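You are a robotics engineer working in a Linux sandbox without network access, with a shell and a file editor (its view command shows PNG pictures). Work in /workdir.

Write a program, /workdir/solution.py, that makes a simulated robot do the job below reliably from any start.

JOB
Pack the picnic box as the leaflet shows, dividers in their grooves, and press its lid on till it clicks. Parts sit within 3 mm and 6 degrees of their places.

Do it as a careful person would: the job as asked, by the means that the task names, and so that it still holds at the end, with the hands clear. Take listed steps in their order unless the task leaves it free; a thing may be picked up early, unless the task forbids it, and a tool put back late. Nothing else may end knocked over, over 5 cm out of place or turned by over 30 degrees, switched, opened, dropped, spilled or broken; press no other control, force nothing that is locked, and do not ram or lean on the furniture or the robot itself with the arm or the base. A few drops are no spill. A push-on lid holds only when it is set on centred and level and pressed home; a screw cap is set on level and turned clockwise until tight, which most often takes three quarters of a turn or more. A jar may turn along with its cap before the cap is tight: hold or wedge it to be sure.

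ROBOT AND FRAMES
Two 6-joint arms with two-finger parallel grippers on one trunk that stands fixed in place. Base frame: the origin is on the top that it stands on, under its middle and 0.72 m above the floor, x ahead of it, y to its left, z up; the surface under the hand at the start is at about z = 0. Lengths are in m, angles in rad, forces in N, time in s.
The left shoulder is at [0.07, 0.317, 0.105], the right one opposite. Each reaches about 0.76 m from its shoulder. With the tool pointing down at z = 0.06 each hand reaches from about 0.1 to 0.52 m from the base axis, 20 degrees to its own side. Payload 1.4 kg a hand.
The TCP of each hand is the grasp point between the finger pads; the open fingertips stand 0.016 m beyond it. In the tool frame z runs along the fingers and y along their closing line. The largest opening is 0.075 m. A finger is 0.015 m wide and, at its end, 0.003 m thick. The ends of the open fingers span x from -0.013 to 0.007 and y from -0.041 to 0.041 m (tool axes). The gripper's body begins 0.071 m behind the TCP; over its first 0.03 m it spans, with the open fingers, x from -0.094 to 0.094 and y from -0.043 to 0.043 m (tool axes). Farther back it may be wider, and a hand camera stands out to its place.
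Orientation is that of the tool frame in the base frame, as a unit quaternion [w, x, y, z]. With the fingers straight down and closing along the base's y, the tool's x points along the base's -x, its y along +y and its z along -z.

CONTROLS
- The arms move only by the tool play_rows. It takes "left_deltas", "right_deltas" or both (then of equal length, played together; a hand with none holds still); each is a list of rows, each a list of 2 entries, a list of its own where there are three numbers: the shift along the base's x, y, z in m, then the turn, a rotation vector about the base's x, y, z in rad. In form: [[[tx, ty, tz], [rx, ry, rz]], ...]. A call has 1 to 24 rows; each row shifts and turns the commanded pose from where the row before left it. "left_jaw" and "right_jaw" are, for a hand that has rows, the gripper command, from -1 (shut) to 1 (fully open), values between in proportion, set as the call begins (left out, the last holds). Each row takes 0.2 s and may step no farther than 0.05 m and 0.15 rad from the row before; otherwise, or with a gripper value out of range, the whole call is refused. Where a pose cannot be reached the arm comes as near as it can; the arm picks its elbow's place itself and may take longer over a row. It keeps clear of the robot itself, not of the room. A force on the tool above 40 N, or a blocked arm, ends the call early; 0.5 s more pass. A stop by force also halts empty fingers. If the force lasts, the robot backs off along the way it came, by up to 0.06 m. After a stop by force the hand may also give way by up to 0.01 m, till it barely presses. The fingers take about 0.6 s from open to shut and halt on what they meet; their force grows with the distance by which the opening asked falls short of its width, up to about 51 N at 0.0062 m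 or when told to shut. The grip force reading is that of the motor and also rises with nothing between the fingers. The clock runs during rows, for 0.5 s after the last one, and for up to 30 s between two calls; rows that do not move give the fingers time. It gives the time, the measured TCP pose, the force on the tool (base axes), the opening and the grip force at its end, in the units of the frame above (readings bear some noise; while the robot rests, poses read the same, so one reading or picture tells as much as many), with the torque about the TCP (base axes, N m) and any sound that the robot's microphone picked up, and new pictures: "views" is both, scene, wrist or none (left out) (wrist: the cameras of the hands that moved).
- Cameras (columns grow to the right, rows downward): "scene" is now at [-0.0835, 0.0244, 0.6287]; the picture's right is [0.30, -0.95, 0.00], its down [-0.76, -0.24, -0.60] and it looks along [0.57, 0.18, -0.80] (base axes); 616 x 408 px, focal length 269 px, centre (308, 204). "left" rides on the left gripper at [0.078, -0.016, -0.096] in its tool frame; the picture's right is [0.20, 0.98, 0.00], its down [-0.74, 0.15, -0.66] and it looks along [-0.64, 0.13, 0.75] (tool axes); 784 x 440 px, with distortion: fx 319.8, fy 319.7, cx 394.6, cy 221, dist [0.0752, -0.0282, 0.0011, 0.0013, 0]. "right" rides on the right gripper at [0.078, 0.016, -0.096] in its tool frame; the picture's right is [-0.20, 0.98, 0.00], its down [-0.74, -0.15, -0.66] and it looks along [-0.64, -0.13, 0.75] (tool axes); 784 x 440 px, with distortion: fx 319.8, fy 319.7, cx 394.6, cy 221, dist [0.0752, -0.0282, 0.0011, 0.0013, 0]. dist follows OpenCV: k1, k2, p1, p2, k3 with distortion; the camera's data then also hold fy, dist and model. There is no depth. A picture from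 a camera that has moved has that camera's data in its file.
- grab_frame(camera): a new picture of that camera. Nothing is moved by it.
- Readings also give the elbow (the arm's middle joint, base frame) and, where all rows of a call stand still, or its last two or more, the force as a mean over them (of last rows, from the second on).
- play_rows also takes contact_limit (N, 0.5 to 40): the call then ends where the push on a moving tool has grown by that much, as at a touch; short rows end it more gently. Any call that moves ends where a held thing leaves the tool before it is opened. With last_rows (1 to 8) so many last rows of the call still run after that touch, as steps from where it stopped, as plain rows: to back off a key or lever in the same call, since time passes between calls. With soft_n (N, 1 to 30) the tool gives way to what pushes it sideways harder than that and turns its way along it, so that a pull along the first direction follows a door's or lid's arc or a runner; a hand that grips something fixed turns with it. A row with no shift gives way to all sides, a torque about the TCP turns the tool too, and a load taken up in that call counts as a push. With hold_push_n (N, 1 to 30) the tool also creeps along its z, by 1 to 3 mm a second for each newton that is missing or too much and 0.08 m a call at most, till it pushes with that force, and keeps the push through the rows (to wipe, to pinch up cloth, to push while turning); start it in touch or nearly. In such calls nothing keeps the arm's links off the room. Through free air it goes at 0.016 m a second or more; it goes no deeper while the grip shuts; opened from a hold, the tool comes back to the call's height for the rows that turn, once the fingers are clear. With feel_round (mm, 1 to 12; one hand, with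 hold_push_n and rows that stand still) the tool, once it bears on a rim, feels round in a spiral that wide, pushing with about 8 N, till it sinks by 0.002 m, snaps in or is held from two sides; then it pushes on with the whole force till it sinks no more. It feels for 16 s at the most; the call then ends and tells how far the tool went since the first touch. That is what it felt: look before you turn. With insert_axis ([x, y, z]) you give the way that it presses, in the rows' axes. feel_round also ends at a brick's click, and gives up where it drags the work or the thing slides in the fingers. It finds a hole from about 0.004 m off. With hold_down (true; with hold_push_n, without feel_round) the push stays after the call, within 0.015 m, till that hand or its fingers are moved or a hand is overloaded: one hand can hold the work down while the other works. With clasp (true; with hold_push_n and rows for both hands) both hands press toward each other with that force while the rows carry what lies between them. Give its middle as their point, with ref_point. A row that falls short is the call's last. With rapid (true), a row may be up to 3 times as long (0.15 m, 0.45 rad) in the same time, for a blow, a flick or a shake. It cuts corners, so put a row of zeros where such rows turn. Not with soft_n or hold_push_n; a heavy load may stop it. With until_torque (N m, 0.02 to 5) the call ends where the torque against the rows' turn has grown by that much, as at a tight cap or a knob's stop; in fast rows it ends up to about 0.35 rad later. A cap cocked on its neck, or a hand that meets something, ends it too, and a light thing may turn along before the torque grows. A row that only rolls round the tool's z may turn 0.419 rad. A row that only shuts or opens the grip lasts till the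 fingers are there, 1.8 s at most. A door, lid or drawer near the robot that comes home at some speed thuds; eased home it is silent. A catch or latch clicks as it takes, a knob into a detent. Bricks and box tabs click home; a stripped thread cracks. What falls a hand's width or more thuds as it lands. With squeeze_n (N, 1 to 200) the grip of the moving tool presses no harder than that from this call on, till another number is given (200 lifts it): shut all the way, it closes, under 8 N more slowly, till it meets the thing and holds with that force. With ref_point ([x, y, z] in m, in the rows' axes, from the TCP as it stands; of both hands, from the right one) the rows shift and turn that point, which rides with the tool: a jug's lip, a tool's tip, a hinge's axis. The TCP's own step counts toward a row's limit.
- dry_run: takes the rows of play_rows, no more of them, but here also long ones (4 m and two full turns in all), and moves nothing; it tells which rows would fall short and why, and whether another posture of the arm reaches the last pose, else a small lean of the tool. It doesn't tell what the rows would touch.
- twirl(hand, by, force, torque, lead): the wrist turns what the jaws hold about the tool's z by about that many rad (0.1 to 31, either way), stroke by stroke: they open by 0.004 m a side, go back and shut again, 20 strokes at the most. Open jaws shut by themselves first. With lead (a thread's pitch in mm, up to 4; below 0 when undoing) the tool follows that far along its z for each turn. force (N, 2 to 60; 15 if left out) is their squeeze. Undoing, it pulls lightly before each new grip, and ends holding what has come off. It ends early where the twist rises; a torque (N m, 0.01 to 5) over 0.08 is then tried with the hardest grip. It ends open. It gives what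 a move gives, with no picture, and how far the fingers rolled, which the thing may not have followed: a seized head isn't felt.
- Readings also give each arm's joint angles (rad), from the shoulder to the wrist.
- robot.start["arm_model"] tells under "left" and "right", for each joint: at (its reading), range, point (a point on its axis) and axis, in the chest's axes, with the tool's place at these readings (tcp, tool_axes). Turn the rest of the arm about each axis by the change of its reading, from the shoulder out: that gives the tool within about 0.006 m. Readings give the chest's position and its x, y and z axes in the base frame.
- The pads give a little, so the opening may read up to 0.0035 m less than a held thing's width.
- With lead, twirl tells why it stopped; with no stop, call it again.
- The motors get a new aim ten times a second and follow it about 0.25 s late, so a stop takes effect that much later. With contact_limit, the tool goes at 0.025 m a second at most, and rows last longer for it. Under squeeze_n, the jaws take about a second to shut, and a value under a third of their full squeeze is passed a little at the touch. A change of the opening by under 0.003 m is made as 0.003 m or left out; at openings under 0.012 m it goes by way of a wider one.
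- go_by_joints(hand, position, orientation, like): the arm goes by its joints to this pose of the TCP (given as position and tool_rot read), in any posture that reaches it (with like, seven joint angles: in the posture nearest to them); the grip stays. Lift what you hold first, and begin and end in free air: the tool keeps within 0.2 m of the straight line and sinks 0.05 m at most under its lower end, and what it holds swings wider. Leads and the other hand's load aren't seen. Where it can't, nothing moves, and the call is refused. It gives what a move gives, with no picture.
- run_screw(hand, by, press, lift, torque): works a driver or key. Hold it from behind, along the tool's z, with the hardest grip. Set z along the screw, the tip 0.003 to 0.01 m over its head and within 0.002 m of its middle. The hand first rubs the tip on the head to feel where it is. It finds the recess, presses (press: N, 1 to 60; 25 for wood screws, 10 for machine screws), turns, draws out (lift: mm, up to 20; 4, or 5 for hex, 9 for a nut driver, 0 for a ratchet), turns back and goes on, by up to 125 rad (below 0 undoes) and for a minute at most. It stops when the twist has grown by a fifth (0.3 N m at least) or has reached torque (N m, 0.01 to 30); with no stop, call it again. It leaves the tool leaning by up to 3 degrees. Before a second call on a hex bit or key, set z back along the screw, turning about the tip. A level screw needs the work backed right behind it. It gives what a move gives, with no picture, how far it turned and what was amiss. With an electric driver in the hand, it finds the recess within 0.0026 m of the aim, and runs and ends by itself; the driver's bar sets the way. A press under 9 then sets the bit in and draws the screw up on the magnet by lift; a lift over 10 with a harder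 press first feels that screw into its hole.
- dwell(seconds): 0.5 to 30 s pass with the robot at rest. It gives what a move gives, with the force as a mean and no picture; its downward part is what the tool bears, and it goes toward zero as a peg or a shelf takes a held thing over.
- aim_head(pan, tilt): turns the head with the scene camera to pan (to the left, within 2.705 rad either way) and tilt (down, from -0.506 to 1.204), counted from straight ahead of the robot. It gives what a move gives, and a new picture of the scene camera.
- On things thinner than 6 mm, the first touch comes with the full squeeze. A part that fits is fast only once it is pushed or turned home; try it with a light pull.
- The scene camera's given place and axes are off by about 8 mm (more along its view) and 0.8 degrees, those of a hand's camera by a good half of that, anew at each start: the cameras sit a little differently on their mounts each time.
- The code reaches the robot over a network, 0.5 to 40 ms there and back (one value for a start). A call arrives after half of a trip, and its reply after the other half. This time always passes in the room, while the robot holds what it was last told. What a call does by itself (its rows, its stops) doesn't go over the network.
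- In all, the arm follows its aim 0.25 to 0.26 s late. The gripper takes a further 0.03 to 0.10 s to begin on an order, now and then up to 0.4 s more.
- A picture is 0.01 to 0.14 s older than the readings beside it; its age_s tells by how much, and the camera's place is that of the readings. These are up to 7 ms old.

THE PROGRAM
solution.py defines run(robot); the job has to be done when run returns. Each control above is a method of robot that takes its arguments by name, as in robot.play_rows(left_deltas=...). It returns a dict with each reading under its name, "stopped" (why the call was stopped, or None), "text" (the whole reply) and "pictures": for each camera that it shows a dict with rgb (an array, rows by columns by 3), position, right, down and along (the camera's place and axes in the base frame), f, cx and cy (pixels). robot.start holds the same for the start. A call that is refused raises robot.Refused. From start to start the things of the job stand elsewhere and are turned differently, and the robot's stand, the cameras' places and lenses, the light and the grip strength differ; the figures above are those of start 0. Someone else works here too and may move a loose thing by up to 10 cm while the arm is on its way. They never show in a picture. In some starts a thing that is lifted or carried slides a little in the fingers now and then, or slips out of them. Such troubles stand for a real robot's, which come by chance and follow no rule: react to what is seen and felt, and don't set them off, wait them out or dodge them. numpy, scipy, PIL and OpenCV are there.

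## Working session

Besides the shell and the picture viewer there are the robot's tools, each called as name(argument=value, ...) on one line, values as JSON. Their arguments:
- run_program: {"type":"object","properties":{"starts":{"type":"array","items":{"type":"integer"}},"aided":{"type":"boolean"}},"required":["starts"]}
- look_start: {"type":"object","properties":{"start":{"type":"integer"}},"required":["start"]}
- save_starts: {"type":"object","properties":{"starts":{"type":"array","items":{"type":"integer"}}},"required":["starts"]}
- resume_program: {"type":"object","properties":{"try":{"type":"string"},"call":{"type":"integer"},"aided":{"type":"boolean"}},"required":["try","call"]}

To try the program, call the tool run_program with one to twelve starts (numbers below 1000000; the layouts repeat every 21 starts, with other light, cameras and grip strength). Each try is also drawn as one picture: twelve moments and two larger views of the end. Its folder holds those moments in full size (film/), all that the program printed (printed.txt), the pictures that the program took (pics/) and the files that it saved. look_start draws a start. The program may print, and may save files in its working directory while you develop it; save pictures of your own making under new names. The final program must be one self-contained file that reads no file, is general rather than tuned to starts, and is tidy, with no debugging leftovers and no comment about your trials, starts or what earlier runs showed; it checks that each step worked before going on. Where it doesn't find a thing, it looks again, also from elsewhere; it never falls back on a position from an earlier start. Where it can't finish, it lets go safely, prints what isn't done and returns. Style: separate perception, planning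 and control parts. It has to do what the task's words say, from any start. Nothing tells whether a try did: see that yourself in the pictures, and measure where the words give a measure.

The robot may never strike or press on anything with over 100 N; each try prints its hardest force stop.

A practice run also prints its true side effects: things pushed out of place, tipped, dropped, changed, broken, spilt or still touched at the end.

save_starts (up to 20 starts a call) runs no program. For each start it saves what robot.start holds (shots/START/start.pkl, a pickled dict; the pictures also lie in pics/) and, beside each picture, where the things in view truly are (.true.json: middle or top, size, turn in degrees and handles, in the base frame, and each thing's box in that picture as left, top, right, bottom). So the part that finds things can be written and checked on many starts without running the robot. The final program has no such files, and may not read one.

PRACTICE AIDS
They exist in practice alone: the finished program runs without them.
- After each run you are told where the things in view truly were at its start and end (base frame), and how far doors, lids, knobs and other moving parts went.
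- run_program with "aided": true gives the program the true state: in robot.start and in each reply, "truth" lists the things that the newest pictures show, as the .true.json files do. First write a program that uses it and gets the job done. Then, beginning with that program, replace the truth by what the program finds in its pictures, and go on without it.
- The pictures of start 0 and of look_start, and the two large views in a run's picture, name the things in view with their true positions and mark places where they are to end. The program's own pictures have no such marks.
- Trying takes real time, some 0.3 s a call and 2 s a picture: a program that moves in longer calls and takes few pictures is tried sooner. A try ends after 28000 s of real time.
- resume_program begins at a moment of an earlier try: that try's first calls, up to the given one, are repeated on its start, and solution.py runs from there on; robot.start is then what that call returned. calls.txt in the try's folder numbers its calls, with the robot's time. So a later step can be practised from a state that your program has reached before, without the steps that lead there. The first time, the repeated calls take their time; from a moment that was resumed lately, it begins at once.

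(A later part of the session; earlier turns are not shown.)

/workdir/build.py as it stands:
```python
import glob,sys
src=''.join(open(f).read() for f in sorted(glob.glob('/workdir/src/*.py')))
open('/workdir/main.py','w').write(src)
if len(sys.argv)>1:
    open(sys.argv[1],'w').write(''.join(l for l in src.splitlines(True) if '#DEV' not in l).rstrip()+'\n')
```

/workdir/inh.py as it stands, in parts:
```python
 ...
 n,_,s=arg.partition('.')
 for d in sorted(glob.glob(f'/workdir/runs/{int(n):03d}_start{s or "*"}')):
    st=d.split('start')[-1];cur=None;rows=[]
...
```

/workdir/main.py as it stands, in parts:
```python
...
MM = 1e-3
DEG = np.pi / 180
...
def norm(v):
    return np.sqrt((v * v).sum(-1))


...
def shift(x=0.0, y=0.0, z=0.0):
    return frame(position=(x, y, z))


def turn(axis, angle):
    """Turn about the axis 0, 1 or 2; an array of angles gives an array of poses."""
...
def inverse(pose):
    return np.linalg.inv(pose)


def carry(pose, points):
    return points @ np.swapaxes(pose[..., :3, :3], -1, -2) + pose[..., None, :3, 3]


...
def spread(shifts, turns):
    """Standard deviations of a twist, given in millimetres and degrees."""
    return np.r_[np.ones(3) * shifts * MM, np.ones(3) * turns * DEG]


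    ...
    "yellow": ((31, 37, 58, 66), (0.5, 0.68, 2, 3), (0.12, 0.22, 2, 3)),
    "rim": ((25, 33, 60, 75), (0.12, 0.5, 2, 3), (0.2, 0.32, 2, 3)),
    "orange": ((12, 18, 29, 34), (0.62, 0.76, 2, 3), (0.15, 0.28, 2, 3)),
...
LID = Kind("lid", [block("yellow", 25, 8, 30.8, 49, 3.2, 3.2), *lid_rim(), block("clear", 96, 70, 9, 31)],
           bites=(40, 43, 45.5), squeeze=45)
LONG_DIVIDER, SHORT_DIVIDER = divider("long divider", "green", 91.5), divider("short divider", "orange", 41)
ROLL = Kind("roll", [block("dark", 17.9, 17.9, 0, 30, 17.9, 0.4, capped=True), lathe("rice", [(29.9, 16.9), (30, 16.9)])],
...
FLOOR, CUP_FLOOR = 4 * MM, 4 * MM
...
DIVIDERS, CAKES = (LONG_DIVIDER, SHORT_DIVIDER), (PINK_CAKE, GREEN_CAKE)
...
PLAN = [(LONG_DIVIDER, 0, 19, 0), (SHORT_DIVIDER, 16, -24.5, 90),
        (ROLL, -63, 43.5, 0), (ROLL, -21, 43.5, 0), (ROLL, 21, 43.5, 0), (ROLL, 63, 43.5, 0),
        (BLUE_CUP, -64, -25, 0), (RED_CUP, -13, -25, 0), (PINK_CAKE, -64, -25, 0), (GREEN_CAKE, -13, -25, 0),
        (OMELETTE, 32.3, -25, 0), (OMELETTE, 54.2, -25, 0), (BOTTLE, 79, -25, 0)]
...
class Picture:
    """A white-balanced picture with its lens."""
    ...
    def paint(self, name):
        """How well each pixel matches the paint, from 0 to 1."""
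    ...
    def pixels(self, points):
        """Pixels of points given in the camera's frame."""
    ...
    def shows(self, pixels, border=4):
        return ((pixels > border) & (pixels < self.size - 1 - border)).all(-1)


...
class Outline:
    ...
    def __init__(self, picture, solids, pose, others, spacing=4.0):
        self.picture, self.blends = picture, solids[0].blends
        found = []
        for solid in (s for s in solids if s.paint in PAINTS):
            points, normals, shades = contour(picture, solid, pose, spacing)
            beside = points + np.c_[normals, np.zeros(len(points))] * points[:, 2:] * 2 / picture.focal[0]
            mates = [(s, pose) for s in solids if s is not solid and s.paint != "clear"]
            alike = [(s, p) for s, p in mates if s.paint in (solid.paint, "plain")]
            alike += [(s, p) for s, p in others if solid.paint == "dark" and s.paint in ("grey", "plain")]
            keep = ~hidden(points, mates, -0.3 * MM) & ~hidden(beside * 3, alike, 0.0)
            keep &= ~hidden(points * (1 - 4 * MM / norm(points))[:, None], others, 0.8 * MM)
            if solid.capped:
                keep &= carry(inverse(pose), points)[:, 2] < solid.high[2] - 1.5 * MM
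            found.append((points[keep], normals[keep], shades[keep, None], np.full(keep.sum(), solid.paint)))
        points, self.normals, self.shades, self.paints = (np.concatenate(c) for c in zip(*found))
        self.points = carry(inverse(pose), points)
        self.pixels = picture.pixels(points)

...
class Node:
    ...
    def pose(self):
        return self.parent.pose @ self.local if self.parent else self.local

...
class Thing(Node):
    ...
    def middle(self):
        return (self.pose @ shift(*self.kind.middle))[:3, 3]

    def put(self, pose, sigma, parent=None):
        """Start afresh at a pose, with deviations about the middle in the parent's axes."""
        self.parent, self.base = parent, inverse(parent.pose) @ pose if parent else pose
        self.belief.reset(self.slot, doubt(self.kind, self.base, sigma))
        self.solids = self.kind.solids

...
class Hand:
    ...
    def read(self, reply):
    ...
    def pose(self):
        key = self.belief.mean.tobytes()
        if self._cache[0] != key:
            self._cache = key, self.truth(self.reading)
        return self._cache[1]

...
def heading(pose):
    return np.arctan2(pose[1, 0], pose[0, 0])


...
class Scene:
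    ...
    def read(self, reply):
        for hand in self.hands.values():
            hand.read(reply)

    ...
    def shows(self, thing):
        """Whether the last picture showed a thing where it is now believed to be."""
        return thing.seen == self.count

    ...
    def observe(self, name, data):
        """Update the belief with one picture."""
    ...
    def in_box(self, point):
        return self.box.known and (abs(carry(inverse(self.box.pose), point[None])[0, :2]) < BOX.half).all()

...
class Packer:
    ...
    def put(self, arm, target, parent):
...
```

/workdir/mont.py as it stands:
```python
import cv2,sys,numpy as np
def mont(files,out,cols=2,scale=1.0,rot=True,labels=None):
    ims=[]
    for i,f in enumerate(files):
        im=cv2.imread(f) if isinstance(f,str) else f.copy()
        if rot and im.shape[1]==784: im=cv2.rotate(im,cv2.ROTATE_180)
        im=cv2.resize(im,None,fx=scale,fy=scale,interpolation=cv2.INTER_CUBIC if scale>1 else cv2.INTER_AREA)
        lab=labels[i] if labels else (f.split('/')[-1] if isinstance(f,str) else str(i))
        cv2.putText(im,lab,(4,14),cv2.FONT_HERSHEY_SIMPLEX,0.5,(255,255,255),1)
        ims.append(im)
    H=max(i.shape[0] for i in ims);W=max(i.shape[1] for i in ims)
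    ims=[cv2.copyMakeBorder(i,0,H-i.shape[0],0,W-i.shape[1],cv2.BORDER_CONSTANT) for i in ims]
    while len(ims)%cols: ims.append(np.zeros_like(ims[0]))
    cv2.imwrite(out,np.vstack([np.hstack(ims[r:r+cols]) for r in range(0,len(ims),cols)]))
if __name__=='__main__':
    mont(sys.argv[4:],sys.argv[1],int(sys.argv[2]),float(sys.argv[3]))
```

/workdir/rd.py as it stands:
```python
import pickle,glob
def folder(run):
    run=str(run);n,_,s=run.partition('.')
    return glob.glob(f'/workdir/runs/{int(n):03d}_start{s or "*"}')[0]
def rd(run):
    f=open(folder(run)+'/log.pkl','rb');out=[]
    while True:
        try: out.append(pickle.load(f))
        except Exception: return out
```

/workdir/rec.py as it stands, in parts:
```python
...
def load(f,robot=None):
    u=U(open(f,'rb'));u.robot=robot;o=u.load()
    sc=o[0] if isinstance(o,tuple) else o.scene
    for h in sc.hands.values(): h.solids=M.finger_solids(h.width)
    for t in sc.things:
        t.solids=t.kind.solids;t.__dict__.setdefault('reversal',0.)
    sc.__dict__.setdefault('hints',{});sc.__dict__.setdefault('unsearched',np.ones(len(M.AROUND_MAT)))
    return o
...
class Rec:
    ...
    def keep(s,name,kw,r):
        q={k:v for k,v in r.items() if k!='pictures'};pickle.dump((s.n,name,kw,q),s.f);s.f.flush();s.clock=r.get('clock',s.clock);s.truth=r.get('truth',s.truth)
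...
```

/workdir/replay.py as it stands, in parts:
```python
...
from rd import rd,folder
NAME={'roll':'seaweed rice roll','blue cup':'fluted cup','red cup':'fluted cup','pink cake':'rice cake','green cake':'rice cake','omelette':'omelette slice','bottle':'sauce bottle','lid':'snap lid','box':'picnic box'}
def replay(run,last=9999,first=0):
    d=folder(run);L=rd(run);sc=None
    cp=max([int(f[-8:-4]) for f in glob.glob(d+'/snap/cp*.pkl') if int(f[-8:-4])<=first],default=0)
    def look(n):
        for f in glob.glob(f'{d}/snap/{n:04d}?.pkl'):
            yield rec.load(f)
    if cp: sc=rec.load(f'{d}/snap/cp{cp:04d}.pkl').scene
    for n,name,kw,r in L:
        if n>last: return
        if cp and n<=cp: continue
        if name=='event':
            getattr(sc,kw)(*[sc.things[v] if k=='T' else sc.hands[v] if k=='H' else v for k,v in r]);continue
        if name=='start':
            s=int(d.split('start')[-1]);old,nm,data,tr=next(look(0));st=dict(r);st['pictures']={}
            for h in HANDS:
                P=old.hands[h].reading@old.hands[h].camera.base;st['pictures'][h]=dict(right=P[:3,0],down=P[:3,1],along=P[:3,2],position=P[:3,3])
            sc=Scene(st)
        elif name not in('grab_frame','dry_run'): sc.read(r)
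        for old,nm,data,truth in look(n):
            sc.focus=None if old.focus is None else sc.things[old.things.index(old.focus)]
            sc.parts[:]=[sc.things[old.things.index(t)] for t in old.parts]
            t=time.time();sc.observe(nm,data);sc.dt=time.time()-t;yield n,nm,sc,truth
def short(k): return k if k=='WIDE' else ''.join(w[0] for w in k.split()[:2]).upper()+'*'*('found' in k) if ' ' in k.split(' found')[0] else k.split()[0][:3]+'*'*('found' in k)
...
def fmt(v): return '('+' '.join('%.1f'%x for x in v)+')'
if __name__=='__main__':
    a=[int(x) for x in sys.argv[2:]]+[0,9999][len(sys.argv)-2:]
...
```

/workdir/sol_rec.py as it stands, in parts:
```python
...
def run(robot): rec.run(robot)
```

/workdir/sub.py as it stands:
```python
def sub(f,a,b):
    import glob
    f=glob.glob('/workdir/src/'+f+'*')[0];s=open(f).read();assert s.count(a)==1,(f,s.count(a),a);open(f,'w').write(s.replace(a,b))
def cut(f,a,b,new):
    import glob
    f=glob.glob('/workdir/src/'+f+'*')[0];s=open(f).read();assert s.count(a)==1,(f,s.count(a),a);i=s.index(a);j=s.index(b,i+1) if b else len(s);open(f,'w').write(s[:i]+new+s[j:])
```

```bash
cd /workdir && python3 replay.py 34.80 495 572 | cut -c1-200; python3 rv.py 34.80 1.0 784 440 498 501 504 566 569 572
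```

```text
498 r box89 LD80 SD94 lid85
501 r box81 LD97 SD74
504 r B err(0.1 1.4 0.0) true(-62.7 39.9 19.0) t1/0 WIDE box94 LD53 SD74 lid91
507 r B err(-2.9 0.3 0.2) true(-19.7 39.7 19.0) t1/0 box79 LD49 SD84 lid78
510 r B err(-2.9 0.3 0.2) true(-19.7 39.7 19.0) t1/0 box95 LD100 SD89 WIDE lid85
513 r B err(-2.9 0.3 0.2) true(-19.7 39.7 19.0) t1/0 box89 LD100 SD85 WIDE lid97
516 r B err(-2.9 0.3 0.2) true(-19.7 39.7 19.0) t1/0 box95 LD92 SD80 lid91
518 r B err(-2.9 0.3 0.2) true(-19.7 39.7 19.0) t1/0 box98 LD92 SD90 lid95
524 r H err(0.4 1.7 -1.5) true(-20.8 43.6 74.0) t0/0 WIDE box91 LD100 SD81
526 r H err(0.6 2.1 -1.4) true(-19.7 42.7 54.0) t0/0 box89 LD94 SD76
528 r H err(0.9 1.6 -0.7) true(-20.8 43.6 54.0) t1/1 box91 LD92 SD75
530 r H err(0.9 1.6 -1.7) true(-21.8 43.6 19.0) t1/1 box89 LD92 SD72
533 r B err(1.3 1.9 -0.3) true(-21.8 43.6 19.0) t0/0 box85 LD95 SD77
536 r B err(3.0 0.3 0.6) true(-16.6 -25.3 23.0) t1/0 box91 LD76 SD100 lid85
539 r B err(3.0 0.3 0.6) true(-16.6 -25.3 23.0) t1/0 box98 LD100 SD87 WIDE lid90
543 r B err(3.0 0.3 0.6) true(-16.6 -25.3 23.0) t1/0 box93 LD89 SD59
546 r B err(3.0 0.3 0.6) true(-16.6 -25.3 23.0) t1/0 box93 LD92 SD68
548 r B err(3.0 0.3 0.6) true(-16.6 -25.3 23.0) t0/0 box94 LD85 SD67
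554 r H err(3.5 1.6 0.5) true(-14.6 -25.3 75.0) t0/0 box96 LD98 SD40
556 r H err(3.3 1.5 0.5) true(-13.6 -25.2 59.0) t0/0 box93 LD96 SD18
558 r H err(3.7 1.9 0.4) true(-14.5 -26.3 24.0) t0/0 box97 LD90 SD46
560 r H err(3.8 1.5 0.5) true(-13.6 -25.2 25.0) t1/0 box98 LD90 SD22
563 r B err(2.9 0.4 0.4) true(-12.6 -24.2 23.0) t0/0 box95 LD95 SD8
566 r box86 LD85 SD93 lid89
569 r box99 LD99 SD77
572 r B err(0.1 1.4 0.0) true(-62.7 39.9 19.0) t1/0 WIDE box93 LD58 SD69 lid94
```

View /workdir/v/a.png

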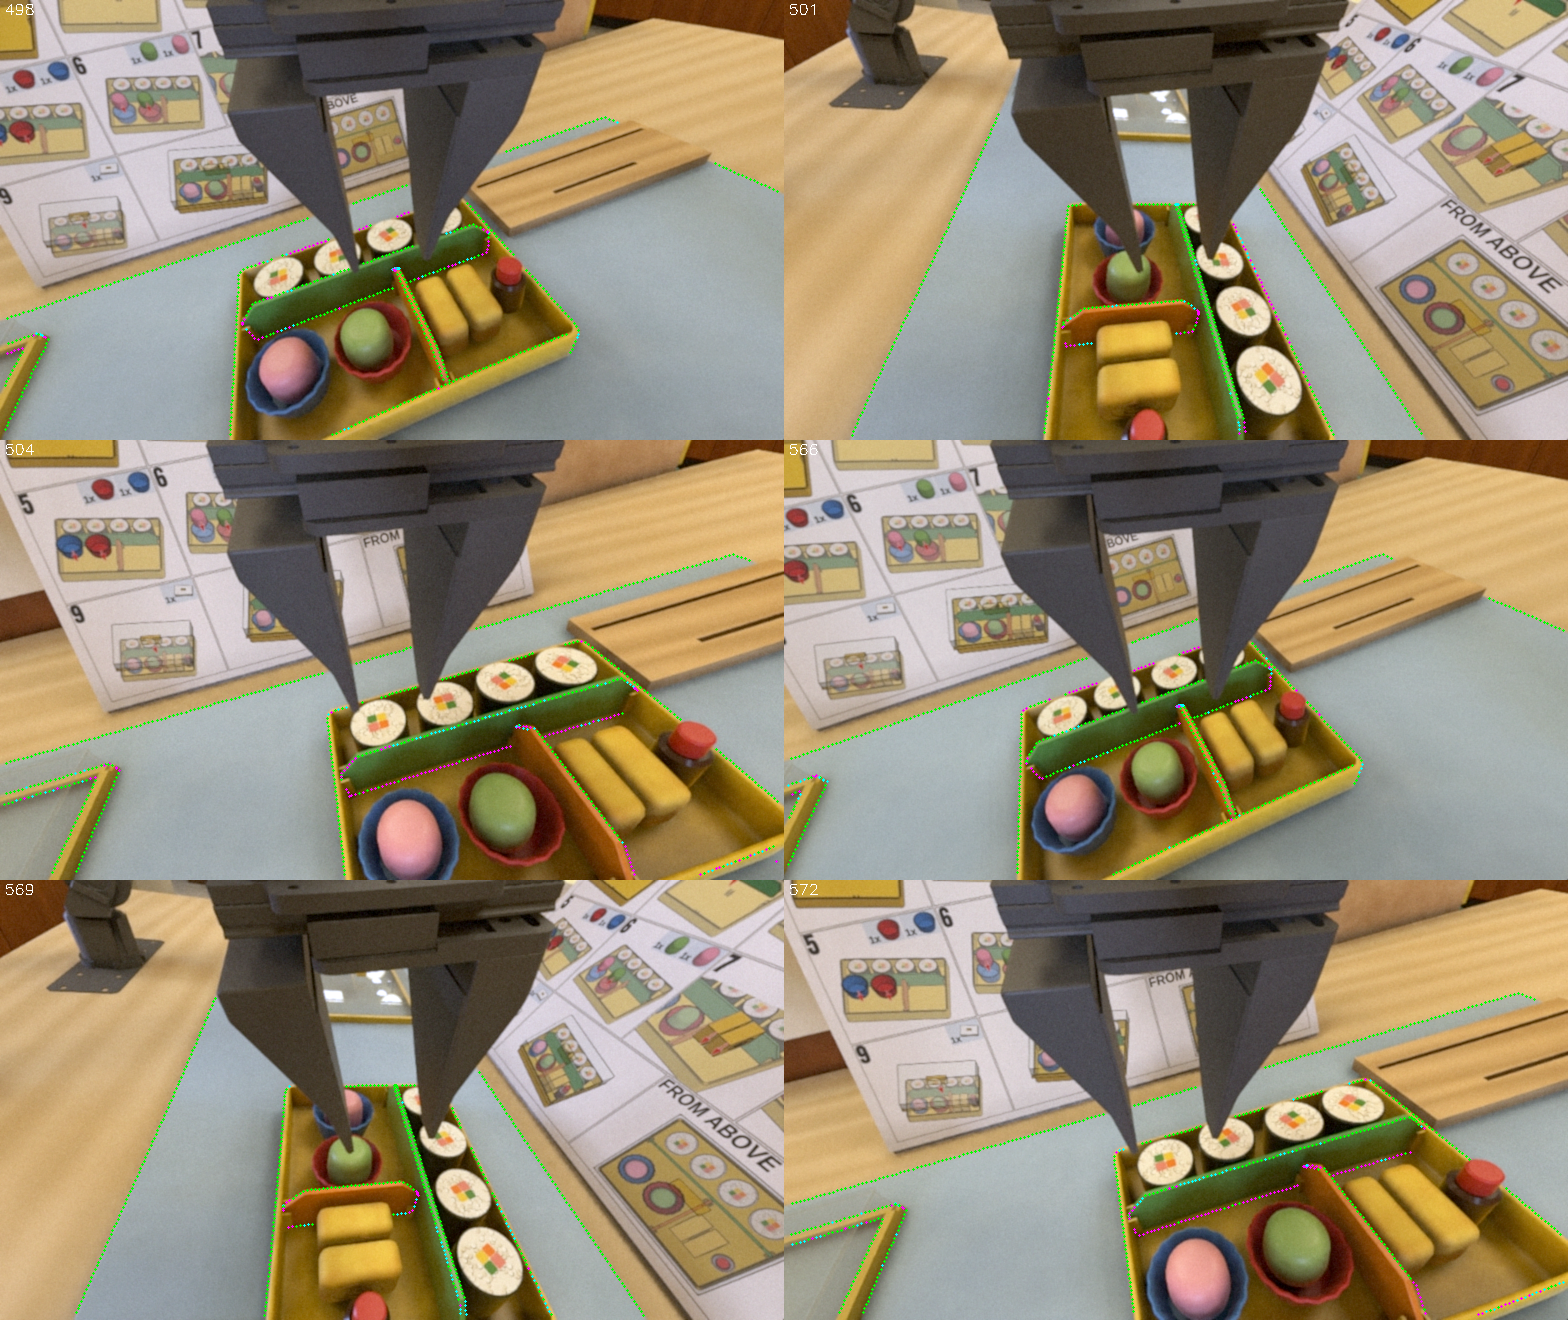

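```bash
cd /workdir && python3 rv.py 34.80 3.2 245 200 501:370:330 569:370:330 504:660:350 504:420:290
```

```text
(no output)
```

View /workdir/v/a.png

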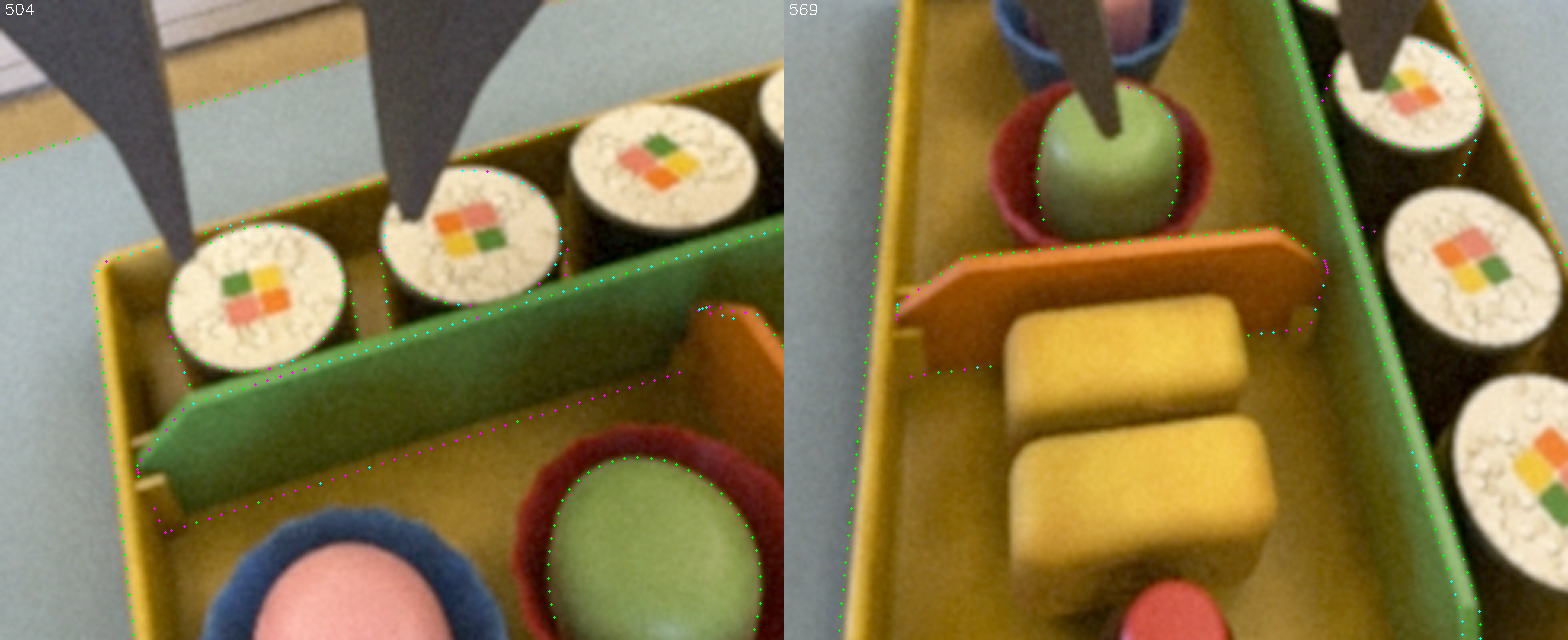

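```bash
cd /workdir && cat > a.py <<'E'
import sys,rec
from main import *
import main as M
np.set_printoptions(precision=2,suppress=True,linewidth=220)
for f,(x,y) in (('runs/034_start80/snap/0504r.pkl',(395,263)),('runs/034_start80/snap/0504r.pkl',(500,236)),('runs/034_start80/snap/0168r.pkl',(450,182))):
    sc,nm,data,tr=rec.load(f)
    p=Picture(data,sc.gains[nm])
    X=783-x
    print(f,x,y)
    for yy in range(y-12,y+8):
        Y=439-yy
        print(yy,p.rgb[Y,X].round(),[round(float(c[Y,X]),2) for c in p.hsv],'%.2f %.2f %.2f'%(p.paint('yellow')[Y,X],p.paint('rim')[Y,X],p.paint('mat')[Y,X]))
E
python3 a.py
```

```text
runs/034_start80/snap/0504r.pkl 395 263
251 [174. 149. 101.] [39.31, 0.42, 0.66] 0.00 0.80 0.00
252 [150. 120.  56.] [40.16, 0.61, 0.58] 0.59 1.00 0.00
253 [113.  82.  21.] [39.69, 0.79, 0.45] 1.00 1.00 0.00
254 [81. 55.  4.] [39.41, 0.93, 0.33] 1.00 1.00 0.00
255 [65. 41.  0.] [38.57, 0.99, 0.26] 1.00 0.47 0.00
256 [55. 36.  0.] [39.26, 1.0, 0.22] 0.99 0.16 0.00
257 [51. 33.  0.] [39.17, 1.0, 0.2] 0.84 0.03 0.00
258 [51. 34.  1.] [38.92, 0.97, 0.2] 0.81 0.01 0.00
259 [52. 35.  5.] [38.47, 0.92, 0.2] 0.81 0.01 0.00
260 [50. 35.  5.] [39.35, 0.89, 0.2] 0.78 0.00 0.00
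261 [53. 40.  9.] [40.4, 0.73, 0.23] 1.00 0.28 0.00
262 [91. 78. 51.] [39.71, 0.43, 0.38] 0.00 0.81 0.00
263 [154. 140. 117.] [37.47, 0.26, 0.59] 0.00 0.36 0.58
264 [202. 186. 163.] [36.31, 0.2, 0.77] 0.00 0.21 0.99
265 [226. 209. 185.] [35.44, 0.19, 0.87] 0.00 0.18 0.89
266 [229. 210. 180.] [36.46, 0.21, 0.89] 0.00 0.24 0.67
267 [228. 207. 176.] [37.15, 0.23, 0.89] 0.00 0.28 0.60
268 [224. 207. 173.] [38.74, 0.23, 0.88] 0.00 0.28 0.62
269 [227. 209. 177.] [38.3, 0.22, 0.89] 0.00 0.27 0.61
270 [231. 213. 179.] [38.7, 0.22, 0.9] 0.00 0.27 0.55
runs/034_start80/snap/0504r.pkl 500 236
224 [237. 218. 187.] [38.37, 0.22, 0.93] 0.00 0.27 0.41
225 [235. 220. 187.] [40.08, 0.21, 0.92] 0.00 0.24 0.47
226 [230. 213. 179.] [40.09, 0.22, 0.91] 0.00 0.26 0.52
227 [231. 214. 180.] [40.05, 0.22, 0.91] 0.00 0.26 0.53
228 [231. 215. 180.] [40.63, 0.22, 0.91] 0.00 0.26 0.53
229 [232. 214. 183.] [39.57, 0.21, 0.91] 0.00 0.24 0.53
230 [231. 216. 187.] [40.55, 0.2, 0.9] 0.00 0.21 0.69
231 [210. 196. 167.] [43.23, 0.21, 0.82] 0.00 0.23 0.95
232 [177. 169. 132.] [51.16, 0.24, 0.7] 0.00 0.32 0.68
233 [149. 153. 111.] [64.93, 0.29, 0.6] 0.00 0.31 0.27
234 [115. 129.  73.] [71.19, 0.43, 0.51] 0.00 0.20 0.00
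235 [101. 109.  47.] [64.56, 0.52, 0.45] 0.02 0.70 0.00
236 [128. 115.  57.] [47.41, 0.54, 0.51] 0.24 1.00 0.00
237 [170. 126.  79.] [31.27, 0.54, 0.65] 0.01 0.78 0.00
238 [197. 125.  89.] [20.84, 0.55, 0.75] 0.00 0.00 0.00
239 [203. 114.  83.] [15.87, 0.59, 0.79] 0.00 0.00 0.00
240 [207. 107.  79.] [14.16, 0.61, 0.82] 0.00 0.00 0.00
241 [213. 111.  77.] [15.2, 0.64, 0.84] 0.00 0.00 0.00
242 [218. 116.  76.] [17.05, 0.66, 0.85] 0.00 0.00 0.00
243 [217. 113.  61.] [19.52, 0.71, 0.85] 0.00 0.00 0.00
runs/034_start80/snap/0168r.pkl 450 182
170 [45. 43. 38.] [40.56, 0.17, 0.18] 0.00 0.00 0.29
171 [46. 46. 40.] [49.4, 0.14, 0.18] 0.00 0.00 0.31
172 [44. 44. 39.] [50.42, 0.14, 0.18] 0.00 0.00 0.27
173 [44. 43. 38.] [45.82, 0.16, 0.18] 0.00 0.00 0.27
174 [45. 41. 36.] [36.51, 0.18, 0.18] 0.00 0.00 0.27
175 [44. 41. 36.] [34.71, 0.18, 0.17] 0.00 0.00 0.24
176 [45. 40. 38.] [24.17, 0.16, 0.18] 0.00 0.00 0.27
177 [46. 41. 40.] [18.2, 0.13, 0.18] 0.00 0.00 0.29
178 [44. 39. 38.] [19.14, 0.14, 0.17] 0.00 0.00 0.25
179 [44. 40. 38.] [22.28, 0.15, 0.17] 0.00 0.00 0.25
180 [46. 41. 40.] [21.94, 0.15, 0.18] 0.00 0.00 0.29
181 [45. 42. 38.] [32.05, 0.16, 0.18] 0.00 0.00 0.32
182 [51. 48. 42.] [38.6, 0.16, 0.19] 0.00 0.00 0.42
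183 [47. 45. 40.] [38.26, 0.16, 0.19] 0.00 0.00 0.37
184 [48. 43. 40.] [28.14, 0.16, 0.19] 0.00 0.00 0.36
185 [46. 42. 38.] [28.71, 0.17, 0.18] 0.00 0.00 0.33
186 [47. 43. 40.] [29.24, 0.16, 0.18] 0.00 0.00 0.35
187 [49. 45. 40.] [34.03, 0.18, 0.19] 0.00 0.00 0.41
188 [50. 47. 41.] [38.3, 0.18, 0.19] 0.00 0.00 0.43
189 [45. 43. 38.] [35.14, 0.16, 0.19] 0.00 0.00 0.37
```

```bash
cd /workdir && python3 - <<'E'
s=open('replay.py').read()
s=s.replace("            t=time.time();sc.observe","            for a,b in zip(sc.things,old.things): a.packed=b.packed\n            t=time.time();sc.observe")
open('replay.py','w').write(s)
E
cat > ev.py <<'E'
"""ev.py tag runs.. : replay whole runs, collect est-true errors in the box frame -> ev/tag.pkl ; ev.py -s tag.. summary"""
import os;os.environ['OMP_NUM_THREADS']=os.environ['OPENBLAS_NUM_THREADS']='1'
import sys,glob,pickle,collections,numpy as np
def job(run):
    from replay import replay,NAME
    from main import Hand,carry,inverse,shift,turn,heading,DEG,norm,LID,DIVIDERS
    out=[]
    try:
      for n,nm,sc,truth in replay(run):
        if nm=='scene' or not sc.box.sure: continue
        b=[x for x in truth or [] if x['name']=='picnic box']
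        if not b or norm(sc.camera.pose[:3,3]-sc.box.middle)>.27: continue
        b=b[0];yaw=b['yaw']+180*round((heading(sc.box.pose)/DEG-b['yaw'])/180);TB=shift(*b['centre'][:2],.006)@turn(2,yaw*DEG)
        wide=False
        for k,m in sc.fits:
            if m and k in('box','long divider','short divider') and m.count>50:
                t=sc.box if k=='box' else sc.parts[k[0]=='s']
                if t is sc.box or t.parent is sc.box: out.append((run,n,'sup',k,m.support,m.snugness,wide))
            wide=k=='WIDE'
        for t in sc.parts+[sc.lid]:
            held=isinstance(t.parent,Hand)
            if not t.known or t.kind in DIVIDERS or not sc.shows(t) or not(t.parent is sc.box or held and sc.in_box(t.middle) and t.middle[2]<(.08 if t is sc.lid else .062)): continue
            e=carry(inverse(sc.box.pose),t.middle[None])[0]
            c=[(carry(inverse(TB),np.array([x['centre']]))[0],x) for x in truth if x['name']==NAME.get(t.kind.name,t.kind.name)]
            if not c: continue
            p,x=min(c,key=lambda q:norm(q[0]-e))
            eye=carry(inverse(sc.box.pose),sc.camera.pose[None,:3,3])[0];d=(e-eye)/norm(e-eye)
            if t is sc.lid: e[2]=p[2]
            out.append((run,n,'held' if held else 'box',t.kind.name.split()[-1],(e-p)*1e3,d,sc.parts.index(t) if t is not sc.lid else 13,x['tilt']))
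    except Exception as ex:
        import traceback;traceback.print_exc();print(run)
    return out
def summary(tag,verbose=2.2):
    R=pickle.load(open(f'ev/{tag}.pkl','rb'));print('##',tag)
    for k in('box','long divider','short divider'):
        v=np.array([r[4:] for r in R if r[2]=='sup' and r[3]==k],float)
        print(' ',k[:5],len(v),'sup %.3f snug %.3f wide %.3f'%tuple(v.mean(0)),'<.75: %.3f'%(v[:,0]<.75).mean(),end=';')
    print()
    for w in('held','box'):
        for k in('roll','cup','cake','omelette','bottle','lid'):
            q=[r for r in R if r[2]==w and r[3]==k and np.linalg.norm(r[4])<8 and r[7]<12]
            if not q: continue
            e=np.array([r[4] for r in q]);d=np.array([r[5] for r in q]);h=d[:,:2]/np.linalg.norm(d[:,:2],axis=1)[:,None];n=np.linalg.norm(e[:,:2],axis=1)
            al=(e[:,:2]*h).sum(1);si=e[:,0]*h[:,1]-e[:,1]*h[:,0]
            print('  %-4s %-8s n%3d along %5.2f±%.2f side %5.2f±%.2f z %5.2f±%.2f rms %.2f >1.8: %.2f max %.1f'%(w,k,len(q),al.mean(),al.std(),si.mean(),si.std(),e[:,2].mean(),e[:,2].std(),np.sqrt((n**2).mean()),(n>1.8).mean(),n.max()))
if __name__=='__main__':
    if sys.argv[1]=='-s': [summary(t) for t in sys.argv[2:]];sys.exit()
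    runs=[]
    for a in sys.argv[2:]:
        n,_,s=a.partition('.');runs+=[n+'.'+d.split('start')[-1] for d in sorted(glob.glob(f'/workdir/runs/{int(n):03d}_start{s or "*"}'))]
    import multiprocessing as mp,main,replay
    with mp.Pool(2) as p: R=sum(p.map(job,runs,1),[])
    os.makedirs('ev',exist_ok=True);pickle.dump(R,open(f'ev/{sys.argv[1]}.pkl','wb'));summary(sys.argv[1])
E
time python3 ev.py base 34.19 34.64 34.69 34.74 34.75 34.80
```

```text
## base
  box 756 sup 0.933 snug 0.758 wide 0.033 <.75: 0.015;  long  621 sup 0.835 snug 0.706 wide 0.000 <.75: 0.269;  short 150 sup 0.747 snug 0.587 wide 0.000 <.75: 0.420;
  held roll     n 82 along  0.75±0.87 side -0.48±0.72 z  0.30±0.90 rms 1.44 >1.8: 0.28 max 2.8
  held cup      n 34 along  0.24±0.81 side  0.23±0.46 z  0.89±0.68 rms 0.99 >1.8: 0.00 max 1.6
  held cake     n 22 along  0.89±0.79 side  0.05±0.73 z -0.09±0.95 rms 1.40 >1.8: 0.32 max 2.2
  held omelette n 36 along -0.12±0.83 side -0.22±0.64 z  0.90±1.33 rms 1.08 >1.8: 0.06 max 2.7
  held bottle   n  7 along -0.73±0.79 side  0.32±0.33 z  0.13±0.58 rms 1.17 >1.8: 0.29 max 1.9
  held lid      n 27 along  1.09±0.97 side  0.29±0.62 z  0.00±0.00 rms 1.61 >1.8: 0.26 max 3.1
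  box  roll     n105 along  0.90±0.65 side -0.30±0.70 z  0.30±0.49 rms 1.34 >1.8: 0.11 max 2.9
  box  cup      n 50 along  0.57±0.65 side -0.07±0.61 z  0.92±0.51 rms 1.06 >1.8: 0.06 max 1.9
  box  cake     n 78 along  0.56±0.75 side -0.08±0.56 z  0.81±0.67 rms 1.10 >1.8: 0.14 max 2.3
  box  omelette n 72 along  0.29±0.48 side  0.09±0.44 z -0.27±0.43 rms 0.72 >1.8: 0.01 max 2.1
  box  bottle   n 22 along  0.10±0.39 side  0.08±0.51 z -0.50±0.22 rms 0.65 >1.8: 0.00 max 1.1
  box  lid      n  6 along  0.58±0.80 side  0.41±0.75 z  0.00±0.00 rms 1.31 >1.8: 0.17 max 2.5
real	5m28.002s
user	9m51.361s
sys	0m2.606s
```

```bash
cd /workdir && cat > es.py <<'E'
"""es.py tag [step]: single-picture accuracy on static snapshots near the box (parts re-put at their true places, loosely)"""
import os;os.environ['OMP_NUM_THREADS']=os.environ['OPENBLAS_NUM_THREADS']='1'
import sys,glob,pickle,numpy as np,rec,main as M
from main import *
from replay import NAME
from ev import summary
def index():
    if os.path.exists('ev/index.pkl'): return pickle.load(open('ev/index.pkl','rb'))
    L=[]
    for f in sorted(sum((glob.glob(f'runs/0{n}_start*/snap/[0-9]*[lr].pkl') for n in (32,33,34)),[])):
        try: sc,nm,data,tr=rec.load(f)
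        except Exception: continue
        if not sc.box.sure or not tr or sc.lid.parent: continue
        cam=sc.cameras[nm].pose;p=carry(inverse(cam),sc.box.middle[None])[0]
        if norm(p)<.27 and p[2]>.8*norm(p) and sum(t.parent is sc.box for t in sc.parts)>2 and any(x['name']=='picnic box' for x in tr): L.append(f)
    pickle.dump(L,open('ev/index.pkl','wb'));return L
def prepare(f):
    sc,nm,data,truth=rec.load(f);b=[x for x in truth if x['name']=='picnic box'][0]
    yaw=b['yaw']+180*round((heading(sc.box.pose)/DEG-b['yaw'])/180);TB=shift(*b['centre'][:2],.006)@turn(2,yaw*DEG)
    true={}
    for i,t in enumerate(sc.parts):
        if t.parent is not sc.box: continue
        e=carry(inverse(sc.box.pose),t.middle[None])[0]
        c=[(carry(inverse(TB),np.array([x['centre']]))[0],x) for x in truth if x['name']==NAME.get(t.kind.name,t.kind.name)]
        if not c: continue
        p,x=min(c,key=lambda q:norm(q[0]-e))
        if norm(p-e)>.006 or x['tilt']>3: continue
        t.packed=t.kind in DIVIDERS;lev=FLOOR+CUP_FLOOR*(t.kind in CAKES)
        if t.kind in DIVIDERS: t.put(sc.box.pose@shift(PLAN[i][1]*MM,PLAN[i][2]*MM,lev)@turn(2,PLAN[i][3]*DEG),spread(np.array([.4,.4,.1]),np.array([1,1,.3])),sc.box)
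        else:
            t.put(sc.box.pose@shift(p[0],p[1],lev)@turn(2,heading(t.local)),spread(np.array([1.5,1.5,.3]),np.array([.6,.6,3])),sc.box);true[i]=p,x
    return sc,nm,data,true
def job(f):
    sc,nm,data,true=prepare(f);run,n=f.split('/')[1][1:].replace('_start','.'),int(f[-9:-5]);out=[];wide=False
    sc.observe(nm,data)
    for k,m in sc.fits:
        if m and k in('box','long divider','short divider') and m.count>(50 if k[0]!='s' else 30): out.append((run,n,'sup',k,m.support,m.snugness,wide))
        wide=k=='WIDE'
    for i,(p,x) in true.items():
        t=sc.parts[i]
        if sc.shows(t) and np.trace(sc.belief.cov[t.slot,t.slot][:2,:2])<(1.2*MM)**2:
            e=carry(inverse(sc.box.pose),t.middle[None])[0];eye=carry(inverse(sc.box.pose),sc.camera.pose[None,:3,3])[0]
            p[2]=t.kind.middle[2]+FLOOR+CUP_FLOOR*(t.kind in CAKES)
            out.append((run,n,'box',t.kind.name.split()[-1],(e-p)*1e3,(e-eye)/norm(e-eye),i,x['tilt']))
    return out
if __name__=='__main__':
    L=index();step=int(sys.argv[2]) if len(sys.argv)>2 else 4
    import multiprocessing as mp
    with mp.Pool(2) as p: R=sum(p.map(job,L[::step],4),[])
    pickle.dump(R,open(f'ev/{sys.argv[1]}.pkl','wb'));print(len(L));summary(sys.argv[1])
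E
ls runs | tail -22 | tr '\n' ' '; time python3 es.py s0 5
```

```text
031_start0 031_start16 031_start19 031_start2 031_start4 031_start9 032_start19 032_start20 033_start15 033_start18 033_start19 033_start20 033_start4 033_start8 034_start19 034_start64 034_start69 034_start70 034_start73 034_start74 034_start75 034_start80 788
## s0
  box 158 sup 0.928 snug 0.742 wide 0.051 <.75: 0.006;  long  151 sup 0.953 snug 0.818 wide 0.000 <.75: 0.020;  short 138 sup 0.863 snug 0.699 wide 0.000 <.75: 0.167;
  box  roll     n439 along  0.62±0.54 side -0.25±0.56 z  0.07±0.05 rms 1.03 >1.8: 0.05 max 2.6
  box  cup      n160 along  0.31±0.64 side -0.14±0.48 z  0.05±0.06 rms 0.87 >1.8: 0.02 max 2.0
  box  cake     n 99 along  0.64±0.61 side -0.11±0.53 z  0.06±0.04 rms 1.04 >1.8: 0.08 max 2.3
  box  omelette n 46 along  0.17±0.46 side -0.22±0.44 z -0.01±0.03 rms 0.70 >1.8: 0.00 max 1.6
  box  bottle   n 15 along  0.08±0.50 side -0.13±0.75 z  0.02±0.03 rms 0.91 >1.8: 0.00 max 1.7
real	1m39.070s
user	2m22.989s
sys	0m4.134s
```

```bash
cd /workdir && cp -r src src_bak2 && python3 - <<'E'
from sub import *
sub('b','''    "rim": ((25, 33, 60, 75)''','''    "shell": ((28, 35, 58, 68), (0.22, 0.45, 2, 3), (0.12, 0.22, 2, 3)),
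    "rim": ((25, 33, 60, 75)''')
sub('c','''            found.append((points[keep], normals[keep], shades[keep, None], np.full(keep.sum(), solid.paint)))''','''            paint = "shell" if solid.wall and solid.paint == "yellow" else solid.paint     # a rim's lit top is pale
            found.append((points[keep], normals[keep], shades[keep, None], np.full(keep.sum(), paint)))''')
E
python3 build.py && time python3 es.py s1 5
```

```text
788
## s1
  box 158 sup 0.934 snug 0.762 wide 0.063 <.75: 0.000;  long  151 sup 0.955 snug 0.825 wide 0.000 <.75: 0.013;  short 139 sup 0.874 snug 0.710 wide 0.000 <.75: 0.151;
  box  roll     n438 along  0.49±0.50 side -0.19±0.53 z  0.06±0.05 rms 0.90 >1.8: 0.03 max 2.9
  box  cup      n160 along  0.18±0.59 side -0.08±0.45 z  0.05±0.06 rms 0.77 >1.8: 0.02 max 2.3
  box  cake     n 98 along  0.53±0.57 side -0.06±0.47 z  0.05±0.04 rms 0.91 >1.8: 0.04 max 2.6
  box  omelette n 47 along  0.17±0.44 side -0.07±0.35 z -0.01±0.03 rms 0.59 >1.8: 0.00 max 1.0
  box  bottle   n 15 along  0.05±0.54 side  0.01±0.60 z  0.02±0.03 rms 0.81 >1.8: 0.00 max 1.1
real	0m56.010s
user	1m46.781s
sys	0m1.280s
```

```bash
cd /workdir && cat > sv.py <<'E'
"""sv.py scale w h run:idx[:x:y].. static snapshot overlays"""
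import sys;from es import *;from mont import mont
s=float(sys.argv[1]);w,h=int(sys.argv[2]),int(sys.argv[3]);ims=[];lab=[]
for a in sys.argv[4:]:
    run,n,*xy=a.split(':');r,st=run.split('.');f=glob.glob(f'runs/{int(r):03d}_start{st}/snap/{int(n):04d}[lr].pkl')[0]
    sc,nm,data,true=prepare(f);sc.observe(nm,data)
    x,y=map(int,xy) if xy else (sc.picture.size-1-sc.picture.pixels(carry(inverse(sc.camera.pose),sc.box.middle[None]))[0]).clip((w/2,h/2),(784-w/2,440-h/2)).astype(int)
    im=cv2.rotate(cv2.cvtColor((255*(sc.picture.rgb.clip(0,255)/255)**.8).astype('u1'),cv2.COLOR_RGB2BGR),cv2.ROTATE_180);x0,y0=x-w//2,y-h//2
    im=cv2.resize(cv2.copyMakeBorder(im,200,200,200,200,0)[y0+200:y0+200+h,x0+200:x0+200+w],None,fx=s,fy=s,interpolation=cv2.INTER_CUBIC)
    for _,m in sc.fits:
        if m is None: continue
        o,e,st,miss,sw=m.dbg
        for u,k,dd in zip(o.pixels,st,miss):
            cv2.circle(im,tuple(np.round((sc.picture.size-1-u-(x0,y0)+.5)*s-.5).astype(int)),1,(0,255,0) if k>.1 and abs(dd)<.5 else (255,255,0) if k>.1 and abs(dd)<1 else (255,0,255),-1)
    ims.append(im);lab.append(a)
mont(ims,'/workdir/v/a.png',max(1,int(1600/(w*s))) if len(ims)>1 else 1,1,labels=lab,rot=False)
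E
cat > a.py <<'E'
import pickle,sys,numpy as np
R=pickle.load(open(f'ev/{sys.argv[1]}.pkl','rb'))
print([(r[0],r[1],round(r[4],2),r[6]) for r in R if r[2]=='sup' and r[3]=='box' and (r[4]<.84 or r[6])])
print([(r[0],r[1],r[3],r[6],r[4][:2].round(1).tolist()) for r in R if r[2]=='box' and np.linalg.norm(r[4][:2])>1.85])
E
python3 a.py s1 | sed 's/np.float64//g'
```

```text
[('33.18', 418, (0.81), False), ('33.18', 447, (0.83), False), ('33.20', 385, (0.76), False), ('33.8', 453, (0.94), True), ('34.19', 383, (0.96), True), ('34.19', 442, (0.93), True), ('34.64', 288, (0.8), False), ('34.64', 385, (0.93), True), ('34.69', 458, (0.87), True), ('34.69', 599, (0.81), False), ('34.70', 256, (0.84), False), ('34.70', 405, (0.88), True), ('34.70', 628, (0.83), False), ('34.74', 294, (0.97), True), ('34.74', 337, (0.86), True), ('34.74', 365, (0.88), True), ('34.74', 530, (0.81), False), ('34.75', 440, (0.91), True), ('34.80', 316, (0.79), False), ('34.80', 507, (0.78), False)]
[('33.15', 156, 'roll', 3, [-2.0, -0.2]), ('33.18', 432, 'roll', 2, [-2.4, -0.6]), ('33.18', 432, 'roll', 3, [-2.2, -0.2]), ('33.18', 432, 'roll', 4, [-2.3, 0.1]), ('33.18', 432, 'cup', 6, [-2.3, -0.2]), ('33.18', 432, 'cup', 7, [-2.1, 0.4]), ('33.18', 432, 'cake', 9, [-2.5, -0.5]), ('34.69', 296, 'roll', 2, [-1.8, -0.8]), ('34.70', 762, 'roll', 3, [-1.9, 0.1]), ('34.70', 762, 'cake', 8, [-2.1, -0.2]), ('34.74', 365, 'roll', 2, [-2.4, -0.1]), ('34.74', 365, 'roll', 3, [-2.6, -0.4]), ('34.74', 378, 'roll', 2, [-2.6, -0.1]), ('34.74', 378, 'roll', 3, [-2.9, -0.1]), ('34.74', 378, 'roll', 4, [-2.6, 1.1]), ('34.74', 378, 'cup', 6, [-2.1, -0.9]), ('34.74', 395, 'roll', 3, [-2.0, -0.4]), ('34.74', 395, 'roll', 4, [-1.7, 0.8]), ('34.74', 475, 'roll', 2, [-2.0, 0.4]), ('34.74', 475, 'roll', 3, [-1.9, 0.1]), ('34.74',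 500, 'cake', 8, [-1.7, -0.7])]
```

```bash
cd /workdir && python3 sv.py 1.6 490 320 33.18:432 34.74:378 34.70:762 33.20:385 34.80:507 34.64:288
```

```text
(no output)
```

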